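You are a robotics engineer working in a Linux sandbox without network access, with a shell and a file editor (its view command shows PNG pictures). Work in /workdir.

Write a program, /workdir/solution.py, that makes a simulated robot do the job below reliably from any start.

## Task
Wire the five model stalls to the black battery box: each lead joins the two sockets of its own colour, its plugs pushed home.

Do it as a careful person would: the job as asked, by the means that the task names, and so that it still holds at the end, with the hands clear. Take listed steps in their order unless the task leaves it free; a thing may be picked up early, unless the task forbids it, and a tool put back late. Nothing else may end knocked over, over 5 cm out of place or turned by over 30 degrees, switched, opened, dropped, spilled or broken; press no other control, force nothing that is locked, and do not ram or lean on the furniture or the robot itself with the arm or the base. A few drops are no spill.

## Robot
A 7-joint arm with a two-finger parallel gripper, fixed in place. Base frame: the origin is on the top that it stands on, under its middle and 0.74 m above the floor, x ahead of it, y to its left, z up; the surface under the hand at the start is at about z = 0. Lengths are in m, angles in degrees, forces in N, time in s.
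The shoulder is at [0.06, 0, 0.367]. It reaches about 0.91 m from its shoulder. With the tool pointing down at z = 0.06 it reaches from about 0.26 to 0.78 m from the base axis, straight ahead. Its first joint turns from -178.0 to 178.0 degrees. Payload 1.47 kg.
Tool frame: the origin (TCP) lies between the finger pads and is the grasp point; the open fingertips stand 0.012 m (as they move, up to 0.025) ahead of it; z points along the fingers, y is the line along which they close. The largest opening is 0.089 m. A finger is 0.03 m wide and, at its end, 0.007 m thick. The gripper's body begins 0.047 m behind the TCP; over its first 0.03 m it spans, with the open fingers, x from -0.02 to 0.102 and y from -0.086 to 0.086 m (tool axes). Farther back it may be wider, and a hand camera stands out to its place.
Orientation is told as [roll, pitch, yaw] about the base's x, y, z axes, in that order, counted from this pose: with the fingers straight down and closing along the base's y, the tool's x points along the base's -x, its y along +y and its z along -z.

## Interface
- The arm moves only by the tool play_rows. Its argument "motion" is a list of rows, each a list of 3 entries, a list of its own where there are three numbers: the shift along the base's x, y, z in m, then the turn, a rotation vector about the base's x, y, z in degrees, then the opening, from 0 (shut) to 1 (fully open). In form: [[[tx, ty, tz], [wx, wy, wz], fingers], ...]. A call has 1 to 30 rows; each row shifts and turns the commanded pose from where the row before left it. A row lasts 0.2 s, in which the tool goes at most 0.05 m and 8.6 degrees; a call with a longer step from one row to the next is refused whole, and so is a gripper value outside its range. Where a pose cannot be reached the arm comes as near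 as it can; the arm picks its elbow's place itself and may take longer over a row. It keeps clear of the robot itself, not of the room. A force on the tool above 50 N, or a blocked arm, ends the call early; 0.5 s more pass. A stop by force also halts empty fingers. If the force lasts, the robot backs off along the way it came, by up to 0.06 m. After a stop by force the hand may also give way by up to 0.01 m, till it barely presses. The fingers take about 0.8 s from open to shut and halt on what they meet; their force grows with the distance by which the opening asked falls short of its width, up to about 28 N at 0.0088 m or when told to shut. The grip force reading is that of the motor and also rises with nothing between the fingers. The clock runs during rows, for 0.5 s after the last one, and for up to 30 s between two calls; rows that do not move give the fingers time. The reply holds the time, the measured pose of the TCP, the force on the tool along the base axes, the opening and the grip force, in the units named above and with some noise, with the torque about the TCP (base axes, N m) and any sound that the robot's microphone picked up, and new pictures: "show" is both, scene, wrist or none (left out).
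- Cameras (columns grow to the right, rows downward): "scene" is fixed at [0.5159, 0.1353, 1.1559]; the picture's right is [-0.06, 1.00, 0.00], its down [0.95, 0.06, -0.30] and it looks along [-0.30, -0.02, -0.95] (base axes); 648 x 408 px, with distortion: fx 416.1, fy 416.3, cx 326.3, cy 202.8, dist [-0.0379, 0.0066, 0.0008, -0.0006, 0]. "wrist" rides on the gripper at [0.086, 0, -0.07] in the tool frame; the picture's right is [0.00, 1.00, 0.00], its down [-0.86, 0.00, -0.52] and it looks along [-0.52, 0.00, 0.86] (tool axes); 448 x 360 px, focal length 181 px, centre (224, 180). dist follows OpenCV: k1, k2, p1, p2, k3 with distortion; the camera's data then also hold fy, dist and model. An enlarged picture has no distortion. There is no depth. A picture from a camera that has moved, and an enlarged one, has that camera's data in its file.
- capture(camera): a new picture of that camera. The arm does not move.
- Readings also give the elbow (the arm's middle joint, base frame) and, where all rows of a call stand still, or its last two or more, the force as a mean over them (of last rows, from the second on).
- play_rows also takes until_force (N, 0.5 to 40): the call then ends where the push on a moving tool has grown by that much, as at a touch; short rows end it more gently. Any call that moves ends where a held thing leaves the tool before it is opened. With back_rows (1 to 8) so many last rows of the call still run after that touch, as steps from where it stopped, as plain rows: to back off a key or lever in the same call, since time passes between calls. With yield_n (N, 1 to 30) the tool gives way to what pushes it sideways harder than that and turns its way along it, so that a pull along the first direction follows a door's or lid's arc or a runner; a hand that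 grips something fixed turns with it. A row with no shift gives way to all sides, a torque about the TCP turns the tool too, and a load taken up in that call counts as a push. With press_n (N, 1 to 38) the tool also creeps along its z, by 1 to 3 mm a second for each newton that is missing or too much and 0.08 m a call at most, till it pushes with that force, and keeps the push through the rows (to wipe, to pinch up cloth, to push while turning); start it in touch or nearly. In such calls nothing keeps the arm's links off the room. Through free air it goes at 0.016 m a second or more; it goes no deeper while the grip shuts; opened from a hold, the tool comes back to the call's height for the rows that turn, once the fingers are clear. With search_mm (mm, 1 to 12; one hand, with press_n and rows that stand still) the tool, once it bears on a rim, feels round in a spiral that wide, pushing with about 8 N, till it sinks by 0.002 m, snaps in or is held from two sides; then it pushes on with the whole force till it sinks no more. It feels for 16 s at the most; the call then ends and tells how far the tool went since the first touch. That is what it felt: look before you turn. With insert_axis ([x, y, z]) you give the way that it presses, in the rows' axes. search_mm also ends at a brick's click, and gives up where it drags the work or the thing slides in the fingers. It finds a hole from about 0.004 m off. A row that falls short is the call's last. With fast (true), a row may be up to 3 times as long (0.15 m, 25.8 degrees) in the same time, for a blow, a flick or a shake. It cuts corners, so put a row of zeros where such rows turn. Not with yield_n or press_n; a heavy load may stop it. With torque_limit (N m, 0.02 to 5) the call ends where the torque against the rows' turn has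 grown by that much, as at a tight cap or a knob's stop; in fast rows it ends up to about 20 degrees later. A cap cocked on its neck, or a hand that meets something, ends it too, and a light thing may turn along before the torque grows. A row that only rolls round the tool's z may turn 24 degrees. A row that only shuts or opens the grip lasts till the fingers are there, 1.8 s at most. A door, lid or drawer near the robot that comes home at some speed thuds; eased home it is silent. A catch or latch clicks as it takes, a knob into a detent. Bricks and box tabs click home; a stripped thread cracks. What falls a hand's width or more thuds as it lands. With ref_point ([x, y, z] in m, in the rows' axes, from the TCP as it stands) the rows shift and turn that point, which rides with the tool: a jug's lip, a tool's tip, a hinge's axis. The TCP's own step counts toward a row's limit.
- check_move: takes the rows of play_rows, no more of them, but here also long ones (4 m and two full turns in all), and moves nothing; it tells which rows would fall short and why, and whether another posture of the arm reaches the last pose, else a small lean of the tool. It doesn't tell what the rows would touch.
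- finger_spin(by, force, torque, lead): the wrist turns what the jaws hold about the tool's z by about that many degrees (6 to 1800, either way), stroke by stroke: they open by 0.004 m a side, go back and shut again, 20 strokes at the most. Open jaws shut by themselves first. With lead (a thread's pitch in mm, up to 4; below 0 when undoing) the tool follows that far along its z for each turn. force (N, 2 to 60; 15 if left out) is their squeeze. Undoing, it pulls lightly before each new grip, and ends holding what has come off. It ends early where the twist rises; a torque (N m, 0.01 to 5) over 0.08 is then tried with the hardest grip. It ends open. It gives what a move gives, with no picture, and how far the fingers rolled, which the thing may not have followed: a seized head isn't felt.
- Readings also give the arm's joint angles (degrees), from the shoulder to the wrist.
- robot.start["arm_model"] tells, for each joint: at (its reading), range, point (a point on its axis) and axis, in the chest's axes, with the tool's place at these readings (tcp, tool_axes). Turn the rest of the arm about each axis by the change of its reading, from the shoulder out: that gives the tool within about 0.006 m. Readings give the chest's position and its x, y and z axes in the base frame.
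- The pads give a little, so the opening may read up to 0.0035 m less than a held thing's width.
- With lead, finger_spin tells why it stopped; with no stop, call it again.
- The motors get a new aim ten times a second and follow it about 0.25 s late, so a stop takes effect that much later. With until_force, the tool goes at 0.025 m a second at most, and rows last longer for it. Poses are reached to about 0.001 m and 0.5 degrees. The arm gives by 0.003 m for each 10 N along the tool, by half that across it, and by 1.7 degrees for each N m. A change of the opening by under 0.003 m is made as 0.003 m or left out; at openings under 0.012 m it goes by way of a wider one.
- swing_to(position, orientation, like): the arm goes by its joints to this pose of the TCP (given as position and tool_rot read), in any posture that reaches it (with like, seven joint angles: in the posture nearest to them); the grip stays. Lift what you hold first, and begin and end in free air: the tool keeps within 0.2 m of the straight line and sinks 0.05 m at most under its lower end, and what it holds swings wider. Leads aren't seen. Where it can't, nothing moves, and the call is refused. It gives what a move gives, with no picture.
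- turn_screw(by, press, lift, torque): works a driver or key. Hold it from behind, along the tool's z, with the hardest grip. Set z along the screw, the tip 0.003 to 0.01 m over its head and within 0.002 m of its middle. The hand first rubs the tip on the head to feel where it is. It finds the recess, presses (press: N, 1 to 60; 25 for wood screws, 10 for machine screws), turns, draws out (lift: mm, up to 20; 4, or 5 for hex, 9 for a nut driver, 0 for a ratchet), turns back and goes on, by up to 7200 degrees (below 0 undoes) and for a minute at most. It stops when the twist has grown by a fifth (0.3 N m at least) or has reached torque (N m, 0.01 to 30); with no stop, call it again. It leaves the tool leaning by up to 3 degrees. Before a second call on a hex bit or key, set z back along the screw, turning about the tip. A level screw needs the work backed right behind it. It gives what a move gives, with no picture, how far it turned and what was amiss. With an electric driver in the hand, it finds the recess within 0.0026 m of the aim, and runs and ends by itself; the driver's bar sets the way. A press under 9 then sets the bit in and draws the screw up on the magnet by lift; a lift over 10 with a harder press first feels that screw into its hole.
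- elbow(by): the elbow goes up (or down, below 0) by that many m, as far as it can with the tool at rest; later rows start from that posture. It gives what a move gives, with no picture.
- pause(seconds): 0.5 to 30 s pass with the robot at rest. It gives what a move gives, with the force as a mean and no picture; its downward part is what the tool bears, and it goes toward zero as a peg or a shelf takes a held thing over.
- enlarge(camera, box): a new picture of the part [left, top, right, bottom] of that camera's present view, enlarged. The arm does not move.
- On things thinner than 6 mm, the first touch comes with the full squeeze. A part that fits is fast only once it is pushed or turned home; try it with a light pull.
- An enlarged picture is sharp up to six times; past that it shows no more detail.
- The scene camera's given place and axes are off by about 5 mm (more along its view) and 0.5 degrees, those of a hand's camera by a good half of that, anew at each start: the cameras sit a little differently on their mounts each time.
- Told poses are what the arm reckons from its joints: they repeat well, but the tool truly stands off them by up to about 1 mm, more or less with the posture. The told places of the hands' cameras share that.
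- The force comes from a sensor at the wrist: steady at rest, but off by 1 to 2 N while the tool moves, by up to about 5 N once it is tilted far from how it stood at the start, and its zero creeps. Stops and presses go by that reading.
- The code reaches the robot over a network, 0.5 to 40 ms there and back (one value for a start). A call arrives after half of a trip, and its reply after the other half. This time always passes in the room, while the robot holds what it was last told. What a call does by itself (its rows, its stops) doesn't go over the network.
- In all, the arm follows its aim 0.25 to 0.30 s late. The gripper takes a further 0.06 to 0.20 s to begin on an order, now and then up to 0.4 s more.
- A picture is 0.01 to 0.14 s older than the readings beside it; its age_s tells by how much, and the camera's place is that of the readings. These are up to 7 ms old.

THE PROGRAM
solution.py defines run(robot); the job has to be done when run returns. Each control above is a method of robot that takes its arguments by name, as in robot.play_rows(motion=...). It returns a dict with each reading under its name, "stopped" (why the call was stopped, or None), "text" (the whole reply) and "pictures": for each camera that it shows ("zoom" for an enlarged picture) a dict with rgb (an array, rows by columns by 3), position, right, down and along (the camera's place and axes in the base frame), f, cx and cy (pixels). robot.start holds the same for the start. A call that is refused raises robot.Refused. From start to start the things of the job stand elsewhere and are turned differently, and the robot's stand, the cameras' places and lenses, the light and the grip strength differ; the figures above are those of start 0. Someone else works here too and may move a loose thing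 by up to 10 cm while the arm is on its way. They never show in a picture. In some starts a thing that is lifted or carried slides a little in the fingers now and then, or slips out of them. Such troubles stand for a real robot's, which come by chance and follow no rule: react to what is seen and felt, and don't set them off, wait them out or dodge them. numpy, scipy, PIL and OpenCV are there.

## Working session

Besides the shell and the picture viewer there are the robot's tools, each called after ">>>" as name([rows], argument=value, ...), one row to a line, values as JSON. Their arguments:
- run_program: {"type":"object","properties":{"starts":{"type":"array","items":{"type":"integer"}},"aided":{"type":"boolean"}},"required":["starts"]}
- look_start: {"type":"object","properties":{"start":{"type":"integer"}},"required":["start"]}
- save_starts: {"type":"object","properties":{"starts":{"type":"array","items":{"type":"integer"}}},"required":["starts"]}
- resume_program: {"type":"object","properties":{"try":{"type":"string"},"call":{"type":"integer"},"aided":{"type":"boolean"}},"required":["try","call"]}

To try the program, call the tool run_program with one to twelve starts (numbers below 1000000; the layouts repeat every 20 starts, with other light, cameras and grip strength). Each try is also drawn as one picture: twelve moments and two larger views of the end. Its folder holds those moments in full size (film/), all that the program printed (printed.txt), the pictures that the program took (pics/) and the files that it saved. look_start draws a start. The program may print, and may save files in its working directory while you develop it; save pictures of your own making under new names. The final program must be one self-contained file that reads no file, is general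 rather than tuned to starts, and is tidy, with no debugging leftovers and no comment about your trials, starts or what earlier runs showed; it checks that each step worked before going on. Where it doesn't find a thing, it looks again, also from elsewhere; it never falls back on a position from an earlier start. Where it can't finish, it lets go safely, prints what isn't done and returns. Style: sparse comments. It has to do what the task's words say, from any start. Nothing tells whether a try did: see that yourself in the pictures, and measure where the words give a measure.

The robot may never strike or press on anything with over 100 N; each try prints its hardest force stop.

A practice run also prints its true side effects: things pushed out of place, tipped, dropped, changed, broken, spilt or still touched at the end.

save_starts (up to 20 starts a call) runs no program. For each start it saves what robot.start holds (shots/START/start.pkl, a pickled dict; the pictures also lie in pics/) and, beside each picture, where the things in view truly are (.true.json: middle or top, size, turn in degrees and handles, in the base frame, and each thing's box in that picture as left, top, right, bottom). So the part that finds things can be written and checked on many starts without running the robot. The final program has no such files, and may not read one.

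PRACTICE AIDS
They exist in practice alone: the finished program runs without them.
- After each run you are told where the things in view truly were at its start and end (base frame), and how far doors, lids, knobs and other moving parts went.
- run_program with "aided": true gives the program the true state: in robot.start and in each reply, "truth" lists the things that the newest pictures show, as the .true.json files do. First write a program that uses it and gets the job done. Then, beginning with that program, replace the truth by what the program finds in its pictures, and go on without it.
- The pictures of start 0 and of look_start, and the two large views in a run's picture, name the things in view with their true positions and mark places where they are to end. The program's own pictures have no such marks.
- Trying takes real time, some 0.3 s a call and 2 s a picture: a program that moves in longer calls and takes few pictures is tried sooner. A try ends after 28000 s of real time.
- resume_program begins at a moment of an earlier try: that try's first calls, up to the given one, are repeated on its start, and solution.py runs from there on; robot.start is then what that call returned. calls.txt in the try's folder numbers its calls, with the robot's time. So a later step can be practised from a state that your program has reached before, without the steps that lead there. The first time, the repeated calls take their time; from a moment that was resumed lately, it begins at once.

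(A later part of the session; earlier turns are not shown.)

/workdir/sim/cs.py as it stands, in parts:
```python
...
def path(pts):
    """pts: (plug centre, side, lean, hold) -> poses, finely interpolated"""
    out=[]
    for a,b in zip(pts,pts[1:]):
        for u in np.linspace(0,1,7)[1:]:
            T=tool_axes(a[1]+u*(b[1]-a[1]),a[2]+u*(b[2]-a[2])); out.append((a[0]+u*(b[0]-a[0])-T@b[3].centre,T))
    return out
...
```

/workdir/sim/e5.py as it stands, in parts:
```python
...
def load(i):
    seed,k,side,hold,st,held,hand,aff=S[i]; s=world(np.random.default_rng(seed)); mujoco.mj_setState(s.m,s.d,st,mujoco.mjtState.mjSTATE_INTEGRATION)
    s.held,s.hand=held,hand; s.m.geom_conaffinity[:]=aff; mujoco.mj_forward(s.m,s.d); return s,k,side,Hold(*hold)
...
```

>>> run_program(starts=[140,141,142,143,144,145,146,147,148,151,157,158], aided=false)

```text
start 140: the program ran to its end; ended at 1051 s after 804 calls; force stops 0; side effects: none; picture: runs/044_start140/film.png
truly, at the start (base frame, m): red lead middle [0.331, 0.265, 0.016]; red plug middle [0.209, 0.286, 0.02], turned -90.0 degrees; red plug middle [0.209, 0.244, 0.02], turned -90.0 degrees; yellow lead middle [0.334, -0.32, 0.016]; yellow plug middle [0.217, -0.283, 0.02], turned -98.0 degrees; yellow plug middle [0.211, -0.324, 0.02], turned -98.0 degrees; green lead middle [0.323, -0.403, 0.016]; green plug middle [0.205, -0.366, 0.02], turned -98.0 degrees; green plug middle [0.2, -0.408, 0.02], turned -98.0 degrees; blue lead middle [0.331, 0.345, 0.016]; blue plug middle [0.209, 0.366, 0.02], turned -90.0 degrees; blue plug middle [0.209, 0.324, 0.02], turned -90.0 degrees; white lead middle [0.331, 0.185, 0.016]; white plug middle [0.209, 0.206, 0.02], turned -90.0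 degrees; white plug middle [0.209, 0.164, 0.02], turned -90.0 degrees; model stall street middle [0.275, -0.05, 0.04], turned -90.0 degrees
truly, at the end (base frame, m): red lead middle [0.256, 0.026, 0.059]; red plug middle [0.308, 0.078, 0.042], turned 63.0 degrees; red plug middle [0.227, -0.049, 0.056], turned 59.0 degrees; yellow lead middle [0.277, -0.109, 0.062]; yellow plug middle [0.308, 0.014, 0.043], turned 139.0 degrees; yellow plug middle [0.227, -0.101, 0.056], turned 125.0 degrees; green lead middle [0.251, 0.055, 0.059]; green plug middle [0.228, 0.055, 0.056], turned 119.0 degrees; green plug middle [0.307, -0.049, 0.042], turned 40.0 degrees; blue lead middle [0.236, -0.185, 0.051]; blue plug middle [0.307, -0.114, 0.042], turned 140.0 degrees; blue plug middle [0.227, -0.153, 0.056], turned 61.0 degrees; white lead middle [0.287, -0.05, 0.054]; white plug middle [0.228, 0.003, 0.056], turned 67.0 degrees; white plug middle [0.307, -0.178, 0.042], turned 120.0 degrees; model stall street middle [0.297, -0.049, 0.04], turned -90.0 degrees
All five leads are wired.

start 141: the program ran to its end; ended at 1000 s after 732 calls; force stops 0; side effects: none; picture: runs/044_start141/film.png
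truly, at the start (base frame, m): red lead middle [0.331, 0.415, 0.016]; red plug middle [0.209, 0.436, 0.02], turned -90.0 degrees; red plug middle [0.209, 0.394, 0.02], turned -90.0 degrees; yellow lead middle [0.318, -0.143, 0.016]; yellow plug middle [0.2, -0.108, 0.02], turned -97.0 degrees; yellow plug middle [0.196, -0.15, 0.02], turned -97.0 degrees; green lead middle [0.309, -0.226, 0.016]; green plug middle [0.191, -0.191, 0.02], turned -97.0 degrees; green plug middle [0.186, -0.233, 0.02], turned -97.0 degrees; blue lead middle [0.331, 0.495, 0.016]; blue plug middle [0.209, 0.516, 0.02], turned -90.0 degrees; blue plug middle [0.209, 0.474, 0.02], turned -90.0 degrees; white lead middle [0.331, 0.335, 0.016]; white plug middle [0.209, 0.356, 0.02], turned -90.0 degrees; white plug middle [0.209, 0.314, 0.02], turned -90.0 degrees; wide lead board middle [0.305, 0.415, 0.007], turned -90.0 degrees
truly, at the end (base frame, m): red lead middle [0.252, 0.186, 0.063]; red plug middle [0.301, 0.233, 0.042], turned 64.0 degrees; red plug middle [0.226, 0.101, 0.056], turned 80.0 degrees; yellow lead middle [0.267, 0.11, 0.062]; yellow plug middle [0.229, 0.049, 0.056], turned 125.0 degrees; yellow plug middle [0.304, 0.169, 0.043], turned 153.0 degrees; green lead middle [0.245, 0.203, 0.063]; green plug middle [0.222, 0.205, 0.057], turned 81.0 degrees; green plug middle [0.306, 0.105, 0.042], turned 133.0 degrees; blue lead middle [0.258, -0.037, 0.056]; blue plug middle [0.309, 0.041, 0.042], turned 52.0 degrees; blue plug middle [0.231, -0.002, 0.056], turned 104.0 degrees; white lead middle [0.293, 0.116, 0.066]; white plug middle [0.224, 0.153, 0.057], turned 69.0 degrees; white plug middle [0.312, -0.023, 0.042], turned 41.0 degrees; model stall street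 middle [0.296, 0.104, 0.04], turned -88.0 degrees
All five leads are wired.

start 142: the program ran to its end; ended at 1185 s after 867 calls; force stops 0; side effects: none; picture: runs/044_start142/film.png
truly, at the start (base frame, m): red lead middle [0.281, 0.415, 0.016]; red plug middle [0.159, 0.436, 0.02], turned -90.0 degrees; red plug middle [0.159, 0.394, 0.02], turned -90.0 degrees; yellow lead middle [0.271, -0.153, 0.016]; yellow plug middle [0.148, -0.142, 0.02], turned -85.0 degrees; yellow plug middle [0.152, -0.184, 0.02], turned -85.0 degrees; green lead middle [0.278, -0.237, 0.016]; green plug middle [0.155, -0.226, 0.02], turned -85.0 degrees; green plug middle [0.159, -0.268, 0.02], turned -85.0 degrees; blue lead middle [0.281, 0.495, 0.016]; blue plug middle [0.159, 0.516, 0.02], turned -90.0 degrees; blue plug middle [0.159, 0.474, 0.02], turned -90.0 degrees; white lead middle [0.281, 0.335, 0.016]; white plug middle [0.159, 0.356, 0.02], turned -90.0 degrees; white plug middle [0.159, 0.314, 0.02], turned -90.0 degrees
truly, at the end (base frame, m): red lead middle [0.233, 0.104, 0.083]; red plug middle [0.281, 0.23, 0.042], turned 150.0 degrees; red plug middle [0.201, 0.102, 0.056], turned 1.0 degrees; yellow lead middle [0.268, 0.059, 0.058]; yellow plug middle [0.281, 0.166, 0.042], turned 58.0 degrees; yellow plug middle [0.201, 0.051, 0.056], turned 126.0 degrees; green lead middle [0.255, 0.214, 0.062]; green plug middle [0.201, 0.206, 0.056], turned 76.0 degrees; green plug middle [0.281, 0.103, 0.042], turned 128.0 degrees; blue lead middle [0.208, -0.03, 0.051]; blue plug middle [0.281, 0.038, 0.042], turned 140.0 degrees; blue plug middle [0.201, -0.002, 0.056], turned 50.0 degrees; white lead middle [0.252, 0.1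, 0.056]; white plug middle [0.281, -0.026, 0.042], turned -50.0 degrees; white plug middle [0.201, 0.154, 0.056], turned 69.0 degrees; model stall street middle [0.271, 0.102, 0.04], turned -90.0 degrees
the red plug cannot be brought upright over its socket
All five leads are wired.

start 143: the program ran to its end; ended at 1050 s after 791 calls; force stops 0; side effects: none; picture: runs/044_start143/film.png
truly, at the start (base frame, m): red lead middle [0.32, 0.316, 0.016]; red plug middle [0.198, 0.337, 0.02], turned -90.0 degrees; red plug middle [0.198, 0.296, 0.02], turned -90.0 degrees; yellow lead middle [0.342, -0.245, 0.016]; yellow plug middle [0.221, -0.219, 0.02], turned -92.0 degrees; yellow plug middle [0.22, -0.261, 0.02], turned -92.0 degrees; green lead middle [0.339, -0.329, 0.016]; green plug middle [0.218, -0.303, 0.02], turned -92.0 degrees; green plug middle [0.217, -0.345, 0.02], turned -92.0 degrees; blue lead middle [0.32, 0.396, 0.016]; blue plug middle [0.199, 0.417, 0.02], turned -90.0 degrees; blue plug middle [0.199, 0.376, 0.02], turned -90.0 degrees; white lead middle [0.319, 0.236, 0.016]; white plug middle [0.198, 0.257, 0.02], turned -90.0 degrees; white plug middle [0.198, 0.216, 0.02], turned -90.0 degrees; wide lead board middle [0.294, 0.316, 0.007], turned -90.0 degrees
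truly, at the end (base frame, m): red lead middle [0.211, 0.063, 0.05]; red plug middle [0.301, 0.122, 0.043], turned -30.0 degrees; red plug middle [0.225, -0.008, 0.057], turned -178.0 degrees; yellow lead middle [0.275, -0.049, 0.059]; yellow plug middle [0.227, -0.06, 0.056], turned 123.0 degrees; yellow plug middle [0.303, 0.058, 0.043], turned -120.0 degrees; green lead middle [0.272, 0.086, 0.058]; green plug middle [0.305, -0.006, 0.042], turned 42.0 degrees; green plug middle [0.222, 0.096, 0.057], turned 61.0 degrees; blue lead middle [0.259, -0.128, 0.071]; blue plug middle [0.307, -0.069, 0.042], turned 51.0 degrees; blue plug middle [0.228, -0.112, 0.056], turned 102.0 degrees; white lead middle [0.26, -0.006, 0.057]; white plug middle [0.309, -0.134, 0.042], turned -57.0 degrees; white plug middle [0.224, 0.044, 0.057], turned 71.0 degrees; model stall street middle [0.295, -0.006, 0.04], turned -88.0 degrees
All five leads are wired.

start 144: the program ran to its end; ended at 1047 s after 783 calls; force stops 0; side effects: none; picture: runs/044_start144/film.png
truly, at the start (base frame, m): red lead middle [0.323, 0.366, 0.016]; red plug middle [0.2, 0.382, 0.02], turned -87.0 degrees; red plug middle [0.202, 0.34, 0.02], turned -87.0 degrees; yellow lead middle [0.284, -0.191, 0.016]; yellow plug middle [0.161, -0.186, 0.02], turned -82.0 degrees; yellow plug middle [0.166, -0.228, 0.02], turned -82.0 degrees; green lead middle [0.295, -0.275, 0.016]; green plug middle [0.172, -0.27, 0.02], turned -82.0 degrees; green plug middle [0.177, -0.311, 0.02], turned -82.0 degrees; blue lead middle [0.319, 0.446, 0.016]; blue plug middle [0.196, 0.462, 0.02], turned -87.0 degrees; blue plug middle [0.198, 0.42, 0.02], turned -87.0 degrees; white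 lead middle [0.326, 0.286, 0.016]; white plug middle [0.204, 0.302, 0.02], turned -87.0 degrees; white plug middle [0.206, 0.26, 0.02], turned -87.0 degrees; wide lead board middle [0.297, 0.365, 0.007], turned -87.0 degrees
truly, at the end (base frame, m): red lead middle [0.285, 0.118, 0.062]; red plug middle [0.34, 0.177, 0.042], turned 63.0 degrees; red plug middle [0.262, 0.047, 0.057], turned 79.0 degrees; yellow lead middle [0.309, 0.036, 0.055]; yellow plug middle [0.263, -0.005, 0.056], turned 144.0 degrees; yellow plug middle [0.34, 0.112, 0.042], turned 150.0 degrees; green lead middle [0.31, 0.139, 0.055]; green plug middle [0.342, 0.049, 0.042], turned 32.0 degrees; green plug middle [0.26, 0.151, 0.056], turned 79.0 degrees; blue lead middle [0.282, -0.09, 0.057]; blue plug middle [0.343, -0.015, 0.042], turned 141.0 degrees; blue plug middle [0.263, -0.057, 0.057], turned 62.0 degrees; white lead middle [0.296, 0.044, 0.058]; white plug middle [0.344, -0.079, 0.042], turned -58.0 degrees; white plug middle [0.261, 0.099, 0.056], turned 60.0 degrees; model stall street middle [0.332, 0.048, 0.04], turned -89.0 degrees
All five leads are wired.

start 145: the program ran to its end; ended at 1076 s after 783 calls; force stops 0; side effects: none; picture: runs/044_start145/film.png
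truly, at the start (base frame, m): red lead middle [0.291, 0.318, 0.016]; red plug middle [0.169, 0.333, 0.02], turned -87.0 degrees; red plug middle [0.171, 0.291, 0.02], turned -87.0 degrees; yellow lead middle [0.309, -0.27, 0.016]; yellow plug middle [0.187, -0.253, 0.02], turned -88.0 degrees; yellow plug middle [0.189, -0.294, 0.02], turned -88.0 degrees; green lead middle [0.312, -0.354, 0.016]; green plug middle [0.19, -0.337, 0.02], turned -88.0 degrees; green plug middle [0.191, -0.378, 0.02], turned -88.0 degrees; blue lead middle [0.287, 0.398, 0.016]; blue plug middle [0.165, 0.413, 0.02], turned -87.0 degrees; blue plug middle [0.167, 0.371, 0.02], turned -87.0 degrees; white lead middle [0.295, 0.238, 0.016]; white plug middle [0.173, 0.253, 0.02], turned -87.0 degrees; white plug middle [0.175, 0.211, 0.02], turned -87.0 degrees; wide lead board middle [0.265, 0.317, 0.007], turned -87.0 degrees
truly, at the end (base frame, m): red lead middle [0.251, 0.076, 0.059]; red plug middle [0.304, 0.128, 0.042], turned 64.0 degrees; red plug middle [0.228, -0.003, 0.056], turned 5.0 degrees; yellow lead middle [0.28, -0.061, 0.061]; yellow plug middle [0.306, 0.063, 0.043], turned 150.0 degrees; yellow plug middle [0.23, -0.055, 0.056], turned 127.0 degrees; green lead middle [0.247, 0.106, 0.062]; green plug middle [0.224, 0.102, 0.059], turned 80.0 degrees; green plug middle [0.308, 0.0, 0.042], turned 133.0 degrees; blue lead middle [0.246, -0.144, 0.054]; blue plug middle [0.31, -0.064, 0.042], turned 52.0 degrees; blue plug middle [0.231, -0.107, 0.056], turned 103.0 degrees; white lead middle [0.286, -0.004, 0.054]; white plug middle [0.312, -0.129, 0.043], turned -58.0 degrees; white plug middle [0.226, 0.049, 0.057], turned 71.0 degrees; model stall street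 middle [0.298, -0.001, 0.04], turned -88.0 degrees
All five leads are wired.

start 146: the program ran to its end; ended at 1046 s after 760 calls; force stops 0; side effects: none; picture: runs/044_start146/film.png
truly, at the start (base frame, m): red lead middle [0.34, 0.285, 0.016]; red plug middle [0.217, 0.289, 0.02], turned -82.0 degrees; red plug middle [0.223, 0.248, 0.02], turned -82.0 degrees; yellow lead middle [0.353, -0.282, 0.016]; yellow plug middle [0.231, -0.261, 0.02], turned -90.0 degrees; yellow plug middle [0.231, -0.303, 0.02], turned -90.0 degrees; green lead middle [0.352, -0.366, 0.016]; green plug middle [0.231, -0.345, 0.02], turned -90.0 degrees; green plug middle [0.231, -0.387, 0.02], turned -90.0 degrees; blue lead middle [0.33, 0.364, 0.016]; blue plug middle [0.206, 0.369, 0.02], turned -82.0 degrees; blue plug middle [0.212, 0.327, 0.02], turned -82.0 degrees; white lead middle [0.351, 0.205, 0.016]; white plug middle [0.228, 0.21, 0.02], turned -82.0 degrees; white plug middle [0.233, 0.169, 0.02], turned -82.0 degrees; model stall street middle [0.267, -0.053, 0.04], turned -91.0 degrees
truly, at the end (base frame, m): red lead middle [0.26, 0.023, 0.063]; red plug middle [0.312, 0.074, 0.042], turned 61.0 degrees; red plug middle [0.228, -0.052, 0.056], turned 1.0 degrees; yellow lead middle [0.266, -0.111, 0.061]; yellow plug middle [0.31, 0.01, 0.043], turned 138.0 degrees; yellow plug middle [0.227, -0.104, 0.056], turned 123.0 degrees; green lead middle [0.255, 0.056, 0.062]; green plug middle [0.231, 0.052, 0.056], turned 77.0 degrees; green plug middle [0.308, -0.054, 0.042], turned 119.0 degrees; blue lead middle [0.252, -0.172, 0.064]; blue plug middle [0.307, -0.118, 0.042], turned -42.0 degrees; blue plug middle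 [0.225, -0.156, 0.056], turned 99.0 degrees; white lead middle [0.267, -0.079, 0.062]; white plug middle [0.305, -0.182, 0.042], turned 32.0 degrees; white plug middle [0.229, 0.0, 0.057], turned 56.0 degrees; model stall street middle [0.298, -0.054, 0.04], turned -92.0 degrees
All five leads are wired.

start 147: the program ran to its end; ended at 1040 s after 748 calls; force stops 0; side effects: none; picture: runs/044_start147/film.png
truly, at the start (base frame, m): red lead middle [0.316, 0.407, 0.016]; red plug middle [0.193, 0.418, 0.02], turned -85.0 degrees; red plug middle [0.197, 0.376, 0.02], turned -85.0 degrees; yellow lead middle [0.323, -0.152, 0.016]; yellow plug middle [0.203, -0.123, 0.02], turned -94.0 degrees; yellow plug middle [0.2, -0.164, 0.02], turned -94.0 degrees; green lead middle [0.317, -0.236, 0.016]; green plug middle [0.198, -0.206, 0.02], turned -94.0 degrees; green plug middle [0.195, -0.248, 0.02], turned -94.0 degrees; blue lead middle [0.309, 0.487, 0.016]; blue plug middle [0.186, 0.497, 0.02], turned -85.0 degrees; blue plug middle [0.19, 0.455, 0.02], turned -85.0 degrees; white lead middle [0.323, 0.327, 0.016]; white plug middle [0.2, 0.338, 0.02], turned -85.0 degrees; white plug middle [0.203, 0.296, 0.02], turned -85.0 degrees; model stall street middle [0.265, 0.087, 0.04], turned -90.0 degrees
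truly, at the end (base frame, m): red lead middle [0.25, 0.162, 0.063]; red plug middle [0.309, 0.215, 0.042], turned 61.0 degrees; red plug middle [0.228, 0.087, 0.056], turned 58.0 degrees; yellow lead middle [0.274, 0.08, 0.062]; yellow plug middle [0.228, 0.035, 0.056], turned 122.0 degrees; yellow plug middle [0.308, 0.151, 0.042], turned 148.0 degrees; green lead middle [0.282, 0.2, 0.056]; green plug middle [0.228, 0.192, 0.057], turned 59.0 degrees; green plug middle [0.308, 0.087, 0.042], turned 130.0 degrees; blue lead middle [0.244, -0.045, 0.056]; blue plug middle [0.308, 0.023, 0.042], turned 50.0 degrees; blue plug middle [0.228, -0.017, 0.057], turned 51.0 degrees; white lead middle [0.262, 0.084, 0.058]; white plug middle [0.308, -0.041, 0.042], turned -49.0 degrees; white plug middle [0.228, 0.139, 0.057], turned 69.0 degrees; model stall street middle [0.298, 0.087, 0.04], turned -90.0 degrees
All five leads are wired.

start 148: the program ran to its end; ended at 1003 s after 715 calls; force stops 0; side effects: none; picture: runs/044_start148/film.png
truly, at the start (base frame, m): red lead middle [0.322, 0.331, 0.016]; red plug middle [0.199, 0.325, 0.02], turned -77.0 degrees; red plug middle [0.208, 0.284, 0.02], turned -77.0 degrees; yellow lead middle [0.305, -0.273, 0.016]; yellow plug middle [0.187, -0.238, 0.02], turned -96.0 degrees; yellow plug middle [0.182, -0.28, 0.02], turned -96.0 degrees; green lead middle [0.296, -0.356, 0.016]; green plug middle [0.177, -0.322, 0.02], turned -96.0 degrees; green plug middle [0.173, -0.363, 0.02], turned -96.0 degrees; blue lead middle [0.305, 0.409, 0.016]; blue plug middle [0.181, 0.403, 0.02], turned -77.0 degrees; blue plug middle [0.191, 0.362, 0.02], turned -77.0 degrees; white lead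 middle [0.34, 0.253, 0.016]; white plug middle [0.217, 0.247, 0.02], turned -77.0 degrees; white plug middle [0.226, 0.206, 0.02], turned -77.0 degrees; model stall street middle [0.289, -0.01, 0.04], turned -90.0 degrees
truly, at the end (base frame, m): red lead middle [0.202, 0.076, 0.059]; red plug middle [0.307, 0.118, 0.043], turned -32.0 degrees; red plug middle [0.226, -0.009, 0.056], turned 80.0 degrees; yellow lead middle [0.279, -0.021, 0.056]; yellow plug middle [0.225, -0.061, 0.056], turned 121.0 degrees; yellow plug middle [0.306, 0.054, 0.043], turned 148.0 degrees; green lead middle [0.272, 0.1, 0.064]; green plug middle [0.227, 0.095, 0.056], turned 77.0 degrees; green plug middle [0.306, -0.01, 0.042], turned 129.0 degrees; blue lead middle [0.255, -0.128, 0.072]; blue plug middle [0.305, -0.074, 0.042], turned 49.0 degrees; blue plug middle [0.225, -0.113, 0.056], turned 101.0 degrees; white lead middle [0.263, -0.032, 0.061]; white plug middle [0.305, -0.138, 0.042], turned 33.0 degrees; white plug middle [0.226, 0.043, 0.056], turned 68.0 degrees; model stall street middle [0.296, -0.01, 0.04], turned -91.0 degrees
All five leads are wired.

start 151: the program ran to its end; ended at 982 s after 737 calls; force stops 0; side effects: none; picture: runs/044_start151/film.png
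truly, at the start (base frame, m): red lead middle [0.281, 0.415, 0.016]; red plug middle [0.159, 0.436, 0.02], turned -90.0 degrees; red plug middle [0.159, 0.394, 0.02], turned -90.0 degrees; yellow lead middle [0.3, -0.145, 0.016]; yellow plug middle [0.18, -0.116, 0.02], turned -93.0 degrees; yellow plug middle [0.178, -0.158, 0.02], turned -93.0 degrees; green lead middle [0.295, -0.228, 0.016]; green plug middle [0.175, -0.2, 0.02], turned -93.0 degrees; green plug middle [0.173, -0.242, 0.02], turned -93.0 degrees; blue lead middle [0.281, 0.495, 0.016]; blue plug middle [0.159, 0.516, 0.02], turned -90.0 degrees; blue plug middle [0.159, 0.474, 0.02], turned -90.0 degrees; white lead middle [0.281, 0.335, 0.016]; white plug middle [0.159, 0.356, 0.02], turned -90.0 degrees; white plug middle [0.159, 0.314, 0.02], turned -90.0 degrees; wide lead board middle [0.255, 0.415, 0.007], turned -90.0 degrees
truly, at the end (base frame, m): red lead middle [0.2, 0.185, 0.058]; red plug middle [0.304, 0.219, 0.042], turned -36.0 degrees; red plug middle [0.217, 0.095, 0.057], turned 77.0 degrees; yellow lead middle [0.265, 0.037, 0.058]; yellow plug middle [0.301, 0.154, 0.043], turned 56.0 degrees; yellow plug middle [0.215, 0.043, 0.056], turned 122.0 degrees; green lead middle [0.268, 0.203, 0.062]; green plug middle [0.223, 0.198, 0.056], turned 74.0 degrees; green plug middle [0.297, 0.091, 0.042], turned 127.0 degrees; blue lead middle [0.235, -0.045, 0.058]; blue plug middle [0.295, 0.026, 0.042], turned 48.0 degrees; blue plug middle [0.212, -0.009, 0.056], turned 98.0 degrees; white lead middle [0.27, 0.086, 0.054]; white plug middle [0.291, -0.037, 0.043], turned -53.0 degrees; white plug middle [0.22, 0.147, 0.057], turned 66.0 degrees; model stall street middle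 [0.288, 0.091, 0.04], turned -93.0 degrees
All five leads are wired.

start 157: the program ran to its end; ended at 1188 s after 825 calls; force stops 0; side effects: none; picture: runs/044_start157/film.png
truly, at the start (base frame, m): red lead middle [0.305, 0.418, 0.016]; red plug middle [0.183, 0.436, 0.02], turned -89.0 degrees; red plug middle [0.184, 0.394, 0.02], turned -89.0 degrees; yellow lead middle [0.263, -0.153, 0.016]; yellow plug middle [0.141, -0.134, 0.02], turned -89.0 degrees; yellow plug middle [0.142, -0.175, 0.02], turned -89.0 degrees; green lead middle [0.264, -0.237, 0.016]; green plug middle [0.142, -0.218, 0.02], turned -89.0 degrees; green plug middle [0.143, -0.259, 0.02], turned -89.0 degrees; blue lead middle [0.303, 0.498, 0.016]; blue plug middle [0.181, 0.516, 0.02], turned -89.0 degrees; blue plug middle [0.182, 0.474, 0.02], turned -89.0 degrees; white lead middle [0.307, 0.338, 0.016]; white plug middle [0.185, 0.356, 0.02], turned -89.0 degrees; white plug middle [0.186, 0.314, 0.02], turned -89.0 degrees; model stall street middle [0.232, 0.1, 0.04], turned -91.0 degrees
truly, at the end (base frame, m): red lead middle [0.224, 0.105, 0.082]; red plug middle [0.28, 0.227, 0.042], turned 149.0 degrees; red plug middle [0.199, 0.1, 0.057], turned 2.0 degrees; yellow lead middle [0.261, 0.055, 0.053]; yellow plug middle [0.28, 0.163, 0.043], turned 58.0 degrees; yellow plug middle [0.199, 0.049, 0.056], turned 124.0 degrees; green lead middle [0.233, 0.198, 0.067]; green plug middle [0.2, 0.204, 0.056], turned 76.0 degrees; green plug middle [0.279, 0.099, 0.042], turned -141.0 degrees; blue lead middle [0.233, -0.03, 0.067]; blue plug middle [0.279, 0.036, 0.042], turned 140.0 degrees; blue plug middle [0.198, -0.004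, 0.056], turned 100.0 degrees; white lead middle [0.257, 0.097, 0.052]; white plug middle [0.278, -0.029, 0.042], turned -51.0 degrees; white plug middle [0.2, 0.152, 0.057], turned 69.0 degrees; model stall street middle [0.269, 0.1, 0.04], turned -91.0 degrees
the red plug cannot be brought upright over its socket
All five leads are wired.

start 158: the program ran to its end; ended at 1020 s after 718 calls; force stops 0; side effects: none; picture: runs/044_start158/film.png
truly, at the start (base frame, m): red lead middle [0.333, 0.323, 0.016]; red plug middle [0.211, 0.338, 0.02], turned -87.0 degrees; red plug middle [0.213, 0.296, 0.02], turned -87.0 degrees; yellow lead middle [0.291, -0.255, 0.016]; yellow plug middle [0.168, -0.245, 0.02], turned -85.0 degrees; yellow plug middle [0.172, -0.286, 0.02], turned -85.0 degrees; green lead middle [0.298, -0.339, 0.016]; green plug middle [0.175, -0.328, 0.02], turned -85.0 degrees; green plug middle [0.179, -0.37, 0.02], turned -85.0 degrees; blue lead middle [0.329, 0.403, 0.016]; blue plug middle [0.206, 0.418, 0.02], turned -87.0 degrees; blue plug middle [0.209, 0.376, 0.02], turned -87.0 degrees; white lead middle [0.337, 0.243, 0.016]; white plug middle [0.215, 0.258, 0.02], turned -87.0 degrees; white plug middle [0.217, 0.217, 0.02], turned -87.0 degrees; model stall street middle [0.282, 0.001, 0.04], turned -91.0 degrees
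truly, at the end (base frame, m): red lead middle [0.209, 0.093, 0.054]; red plug middle [0.309, 0.129, 0.043], turned -33.0 degrees; red plug middle [0.228, 0.002, 0.056], turned 80.0 degrees; yellow lead middle [0.28, -0.042, 0.057]; yellow plug middle [0.228, -0.05, 0.056], turned 121.0 degrees; yellow plug middle [0.308, 0.065, 0.043], turned -122.0 degrees; green lead middle [0.275, 0.112, 0.062]; green plug middle [0.229, 0.106, 0.057], turned 77.0 degrees; green plug middle [0.308, 0.001, 0.042], turned 129.0 degrees; blue lead middle [0.242, -0.135, 0.058]; blue plug middle [0.308, -0.063, 0.042], turned 49.0 degrees; blue plug middle [0.227, -0.102, 0.056], turned 101.0 degrees; white lead middle [0.265, -0.021, 0.06]; white plug middle [0.307, -0.127, 0.042], turned 33.0 degrees; white plug middle [0.228, 0.054, 0.056], turned 68.0 degrees; model stall street middle [0.298, 0.001, 0.04], turned -90.0 degrees
All five leads are wired.
```

```bash
cd /workdir && cmp solution.py solution_v11.txt && echo same; python3 - <<'E'
import cv2,glob,numpy as np,json,os
d='runs/044_start145/pics/'
fs=sorted(glob.glob(d+'*_zoom.png'),key=lambda f:int(os.path.basename(f).split('_')[0]))
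hole=np.array([0.224,0.102,0.042]); near=[]
for f in fs:
    p=json.load(open(f[:-3]+'json')); A=np.column_stack([p[k] for k in('right','down','along')]); q=(hole-p['position'])@A
    u=np.array([p['cx'],p['cy']])+p['f']*q[:2]/q[2]
    if q[2]>0 and 30<u[0]<418 and 30<u[1]<330: near.append((f,u,q[2],p['f']))
print([(os.path.basename(f)[:-9],round(z,2),int(F)) for f,u,z,F in near if int(os.path.basename(f).split('_')[0])>480])
sel=[n for n in near if int(os.path.basename(n[0]).split('_')[0])>480]
close=[n for n in sel if n[2]<0.16][-8:]+sel[-4:]
ims=[]
for f,u,z,F in close:
    s=int(0.045*F/z); im=np.pad(cv2.imread(f),((400,400),(400,400),(0,0)))[int(u[1])+400-s:int(u[1])+400+s,int(u[0])+400-s:int(u[0])+400+s]
    ims.append(cv2.putText(cv2.resize(im,(400,400),interpolation=cv2.INTER_CUBIC),os.path.basename(f),(5,18),0,.6,(255,0,255),2))
while len(ims)%4: ims.append(np.zeros_like(ims[0]))
cv2.imwrite('v/a.png',np.vstack([np.hstack(ims[k:k+4]) for k in range(0,len(ims),4)]))
ims=[]
for r in sorted(glob.glob('runs/044_*')):
    fs=sorted(glob.glob(r+'/pics/*_zoom.png'),key=lambda f:int(os.path.basename(f).split('_')[0]))
    ims.append(cv2.putText(cv2.imread(fs[-2]),r[9:],(5,16),0,0.5,(255,0,255),2))
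cv2.imwrite('v/b.png',np.vstack([np.hstack(ims[k:k+4]) for k in range(0,12,4)]))
E
```

```text
same
[('527', np.float64(0.18), 289), ('532', np.float64(0.15), 595), ('538', np.float64(0.15), 595), ('545', np.float64(0.15), 595), ('551', np.float64(0.15), 595), ('557', np.float64(0.15), 595), ('583', np.float64(0.34), 361), ('612', np.float64(0.3), 289), ('623', np.float64(0.22), 289), ('642', np.float64(0.27), 289), ('643', np.float64(0.27), 595), ('748', np.float64(0.3), 289), ('838', np.float64(0.27), 325), ('840', np.float64(0.27), 325)]
```

View /workdir/v/a.png

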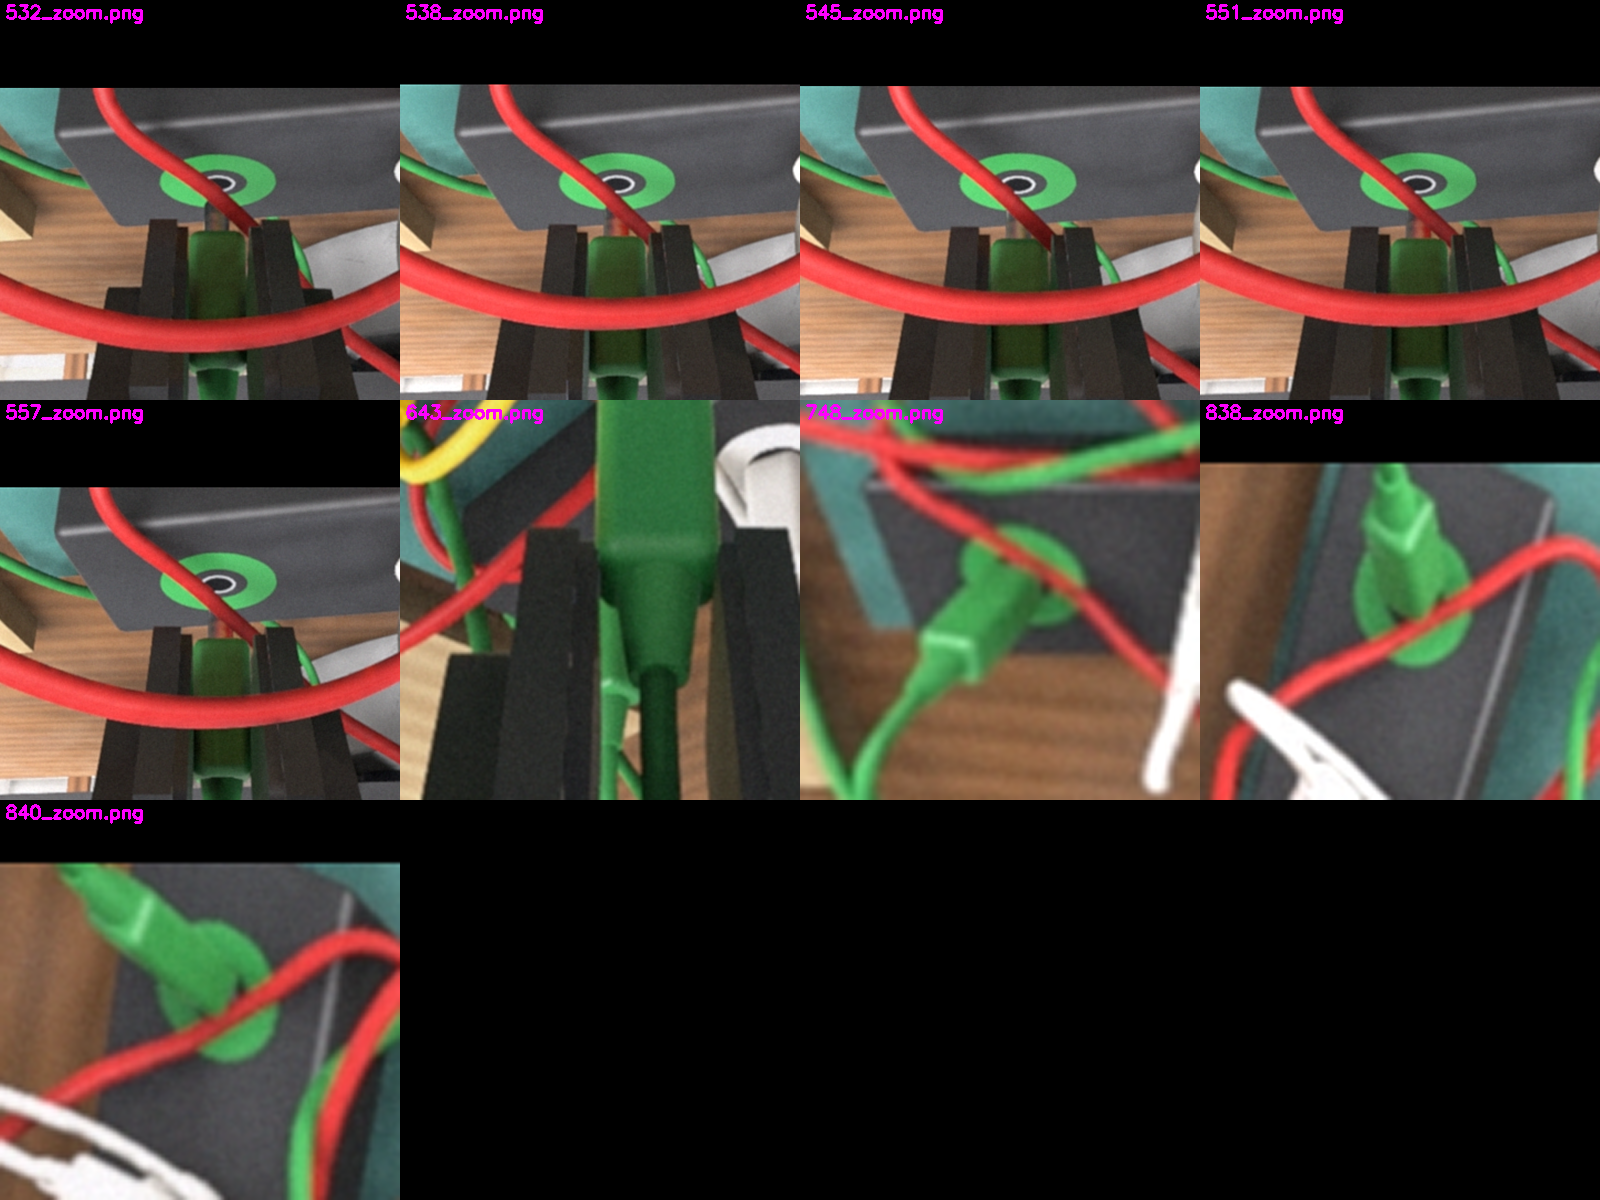

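View /workdir/v/b.png

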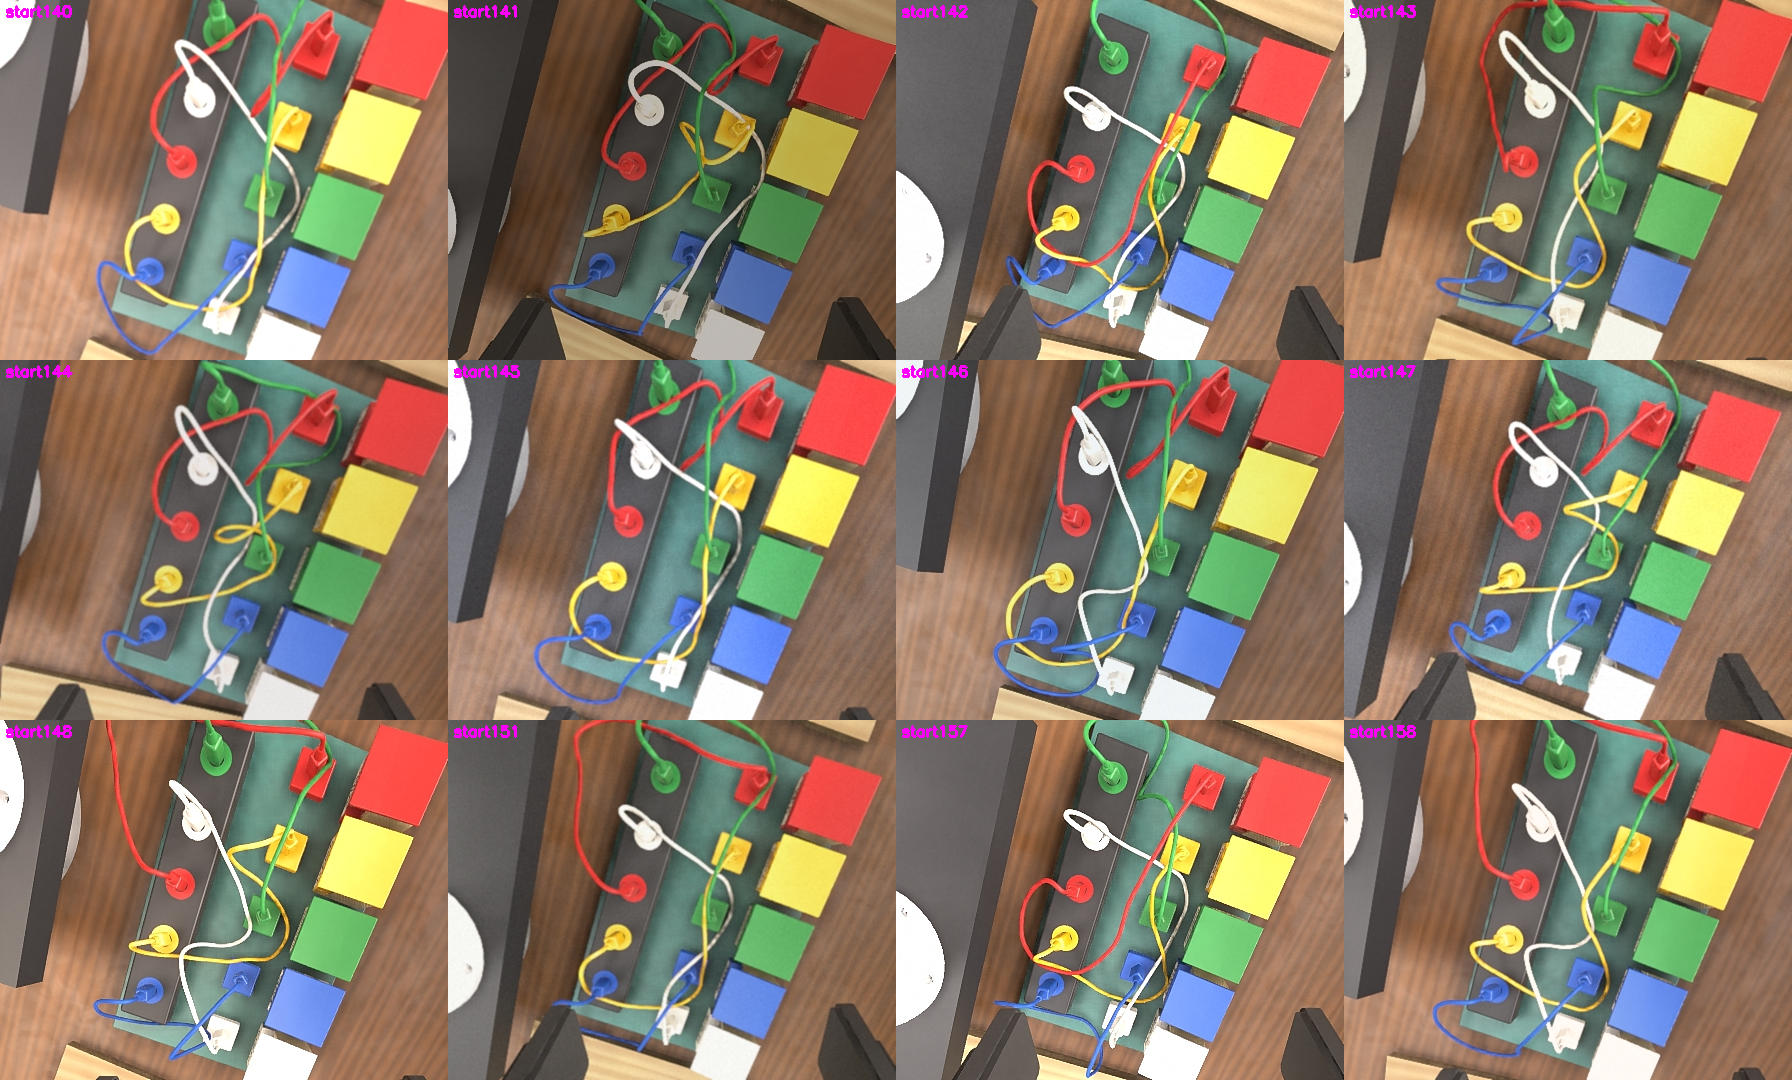

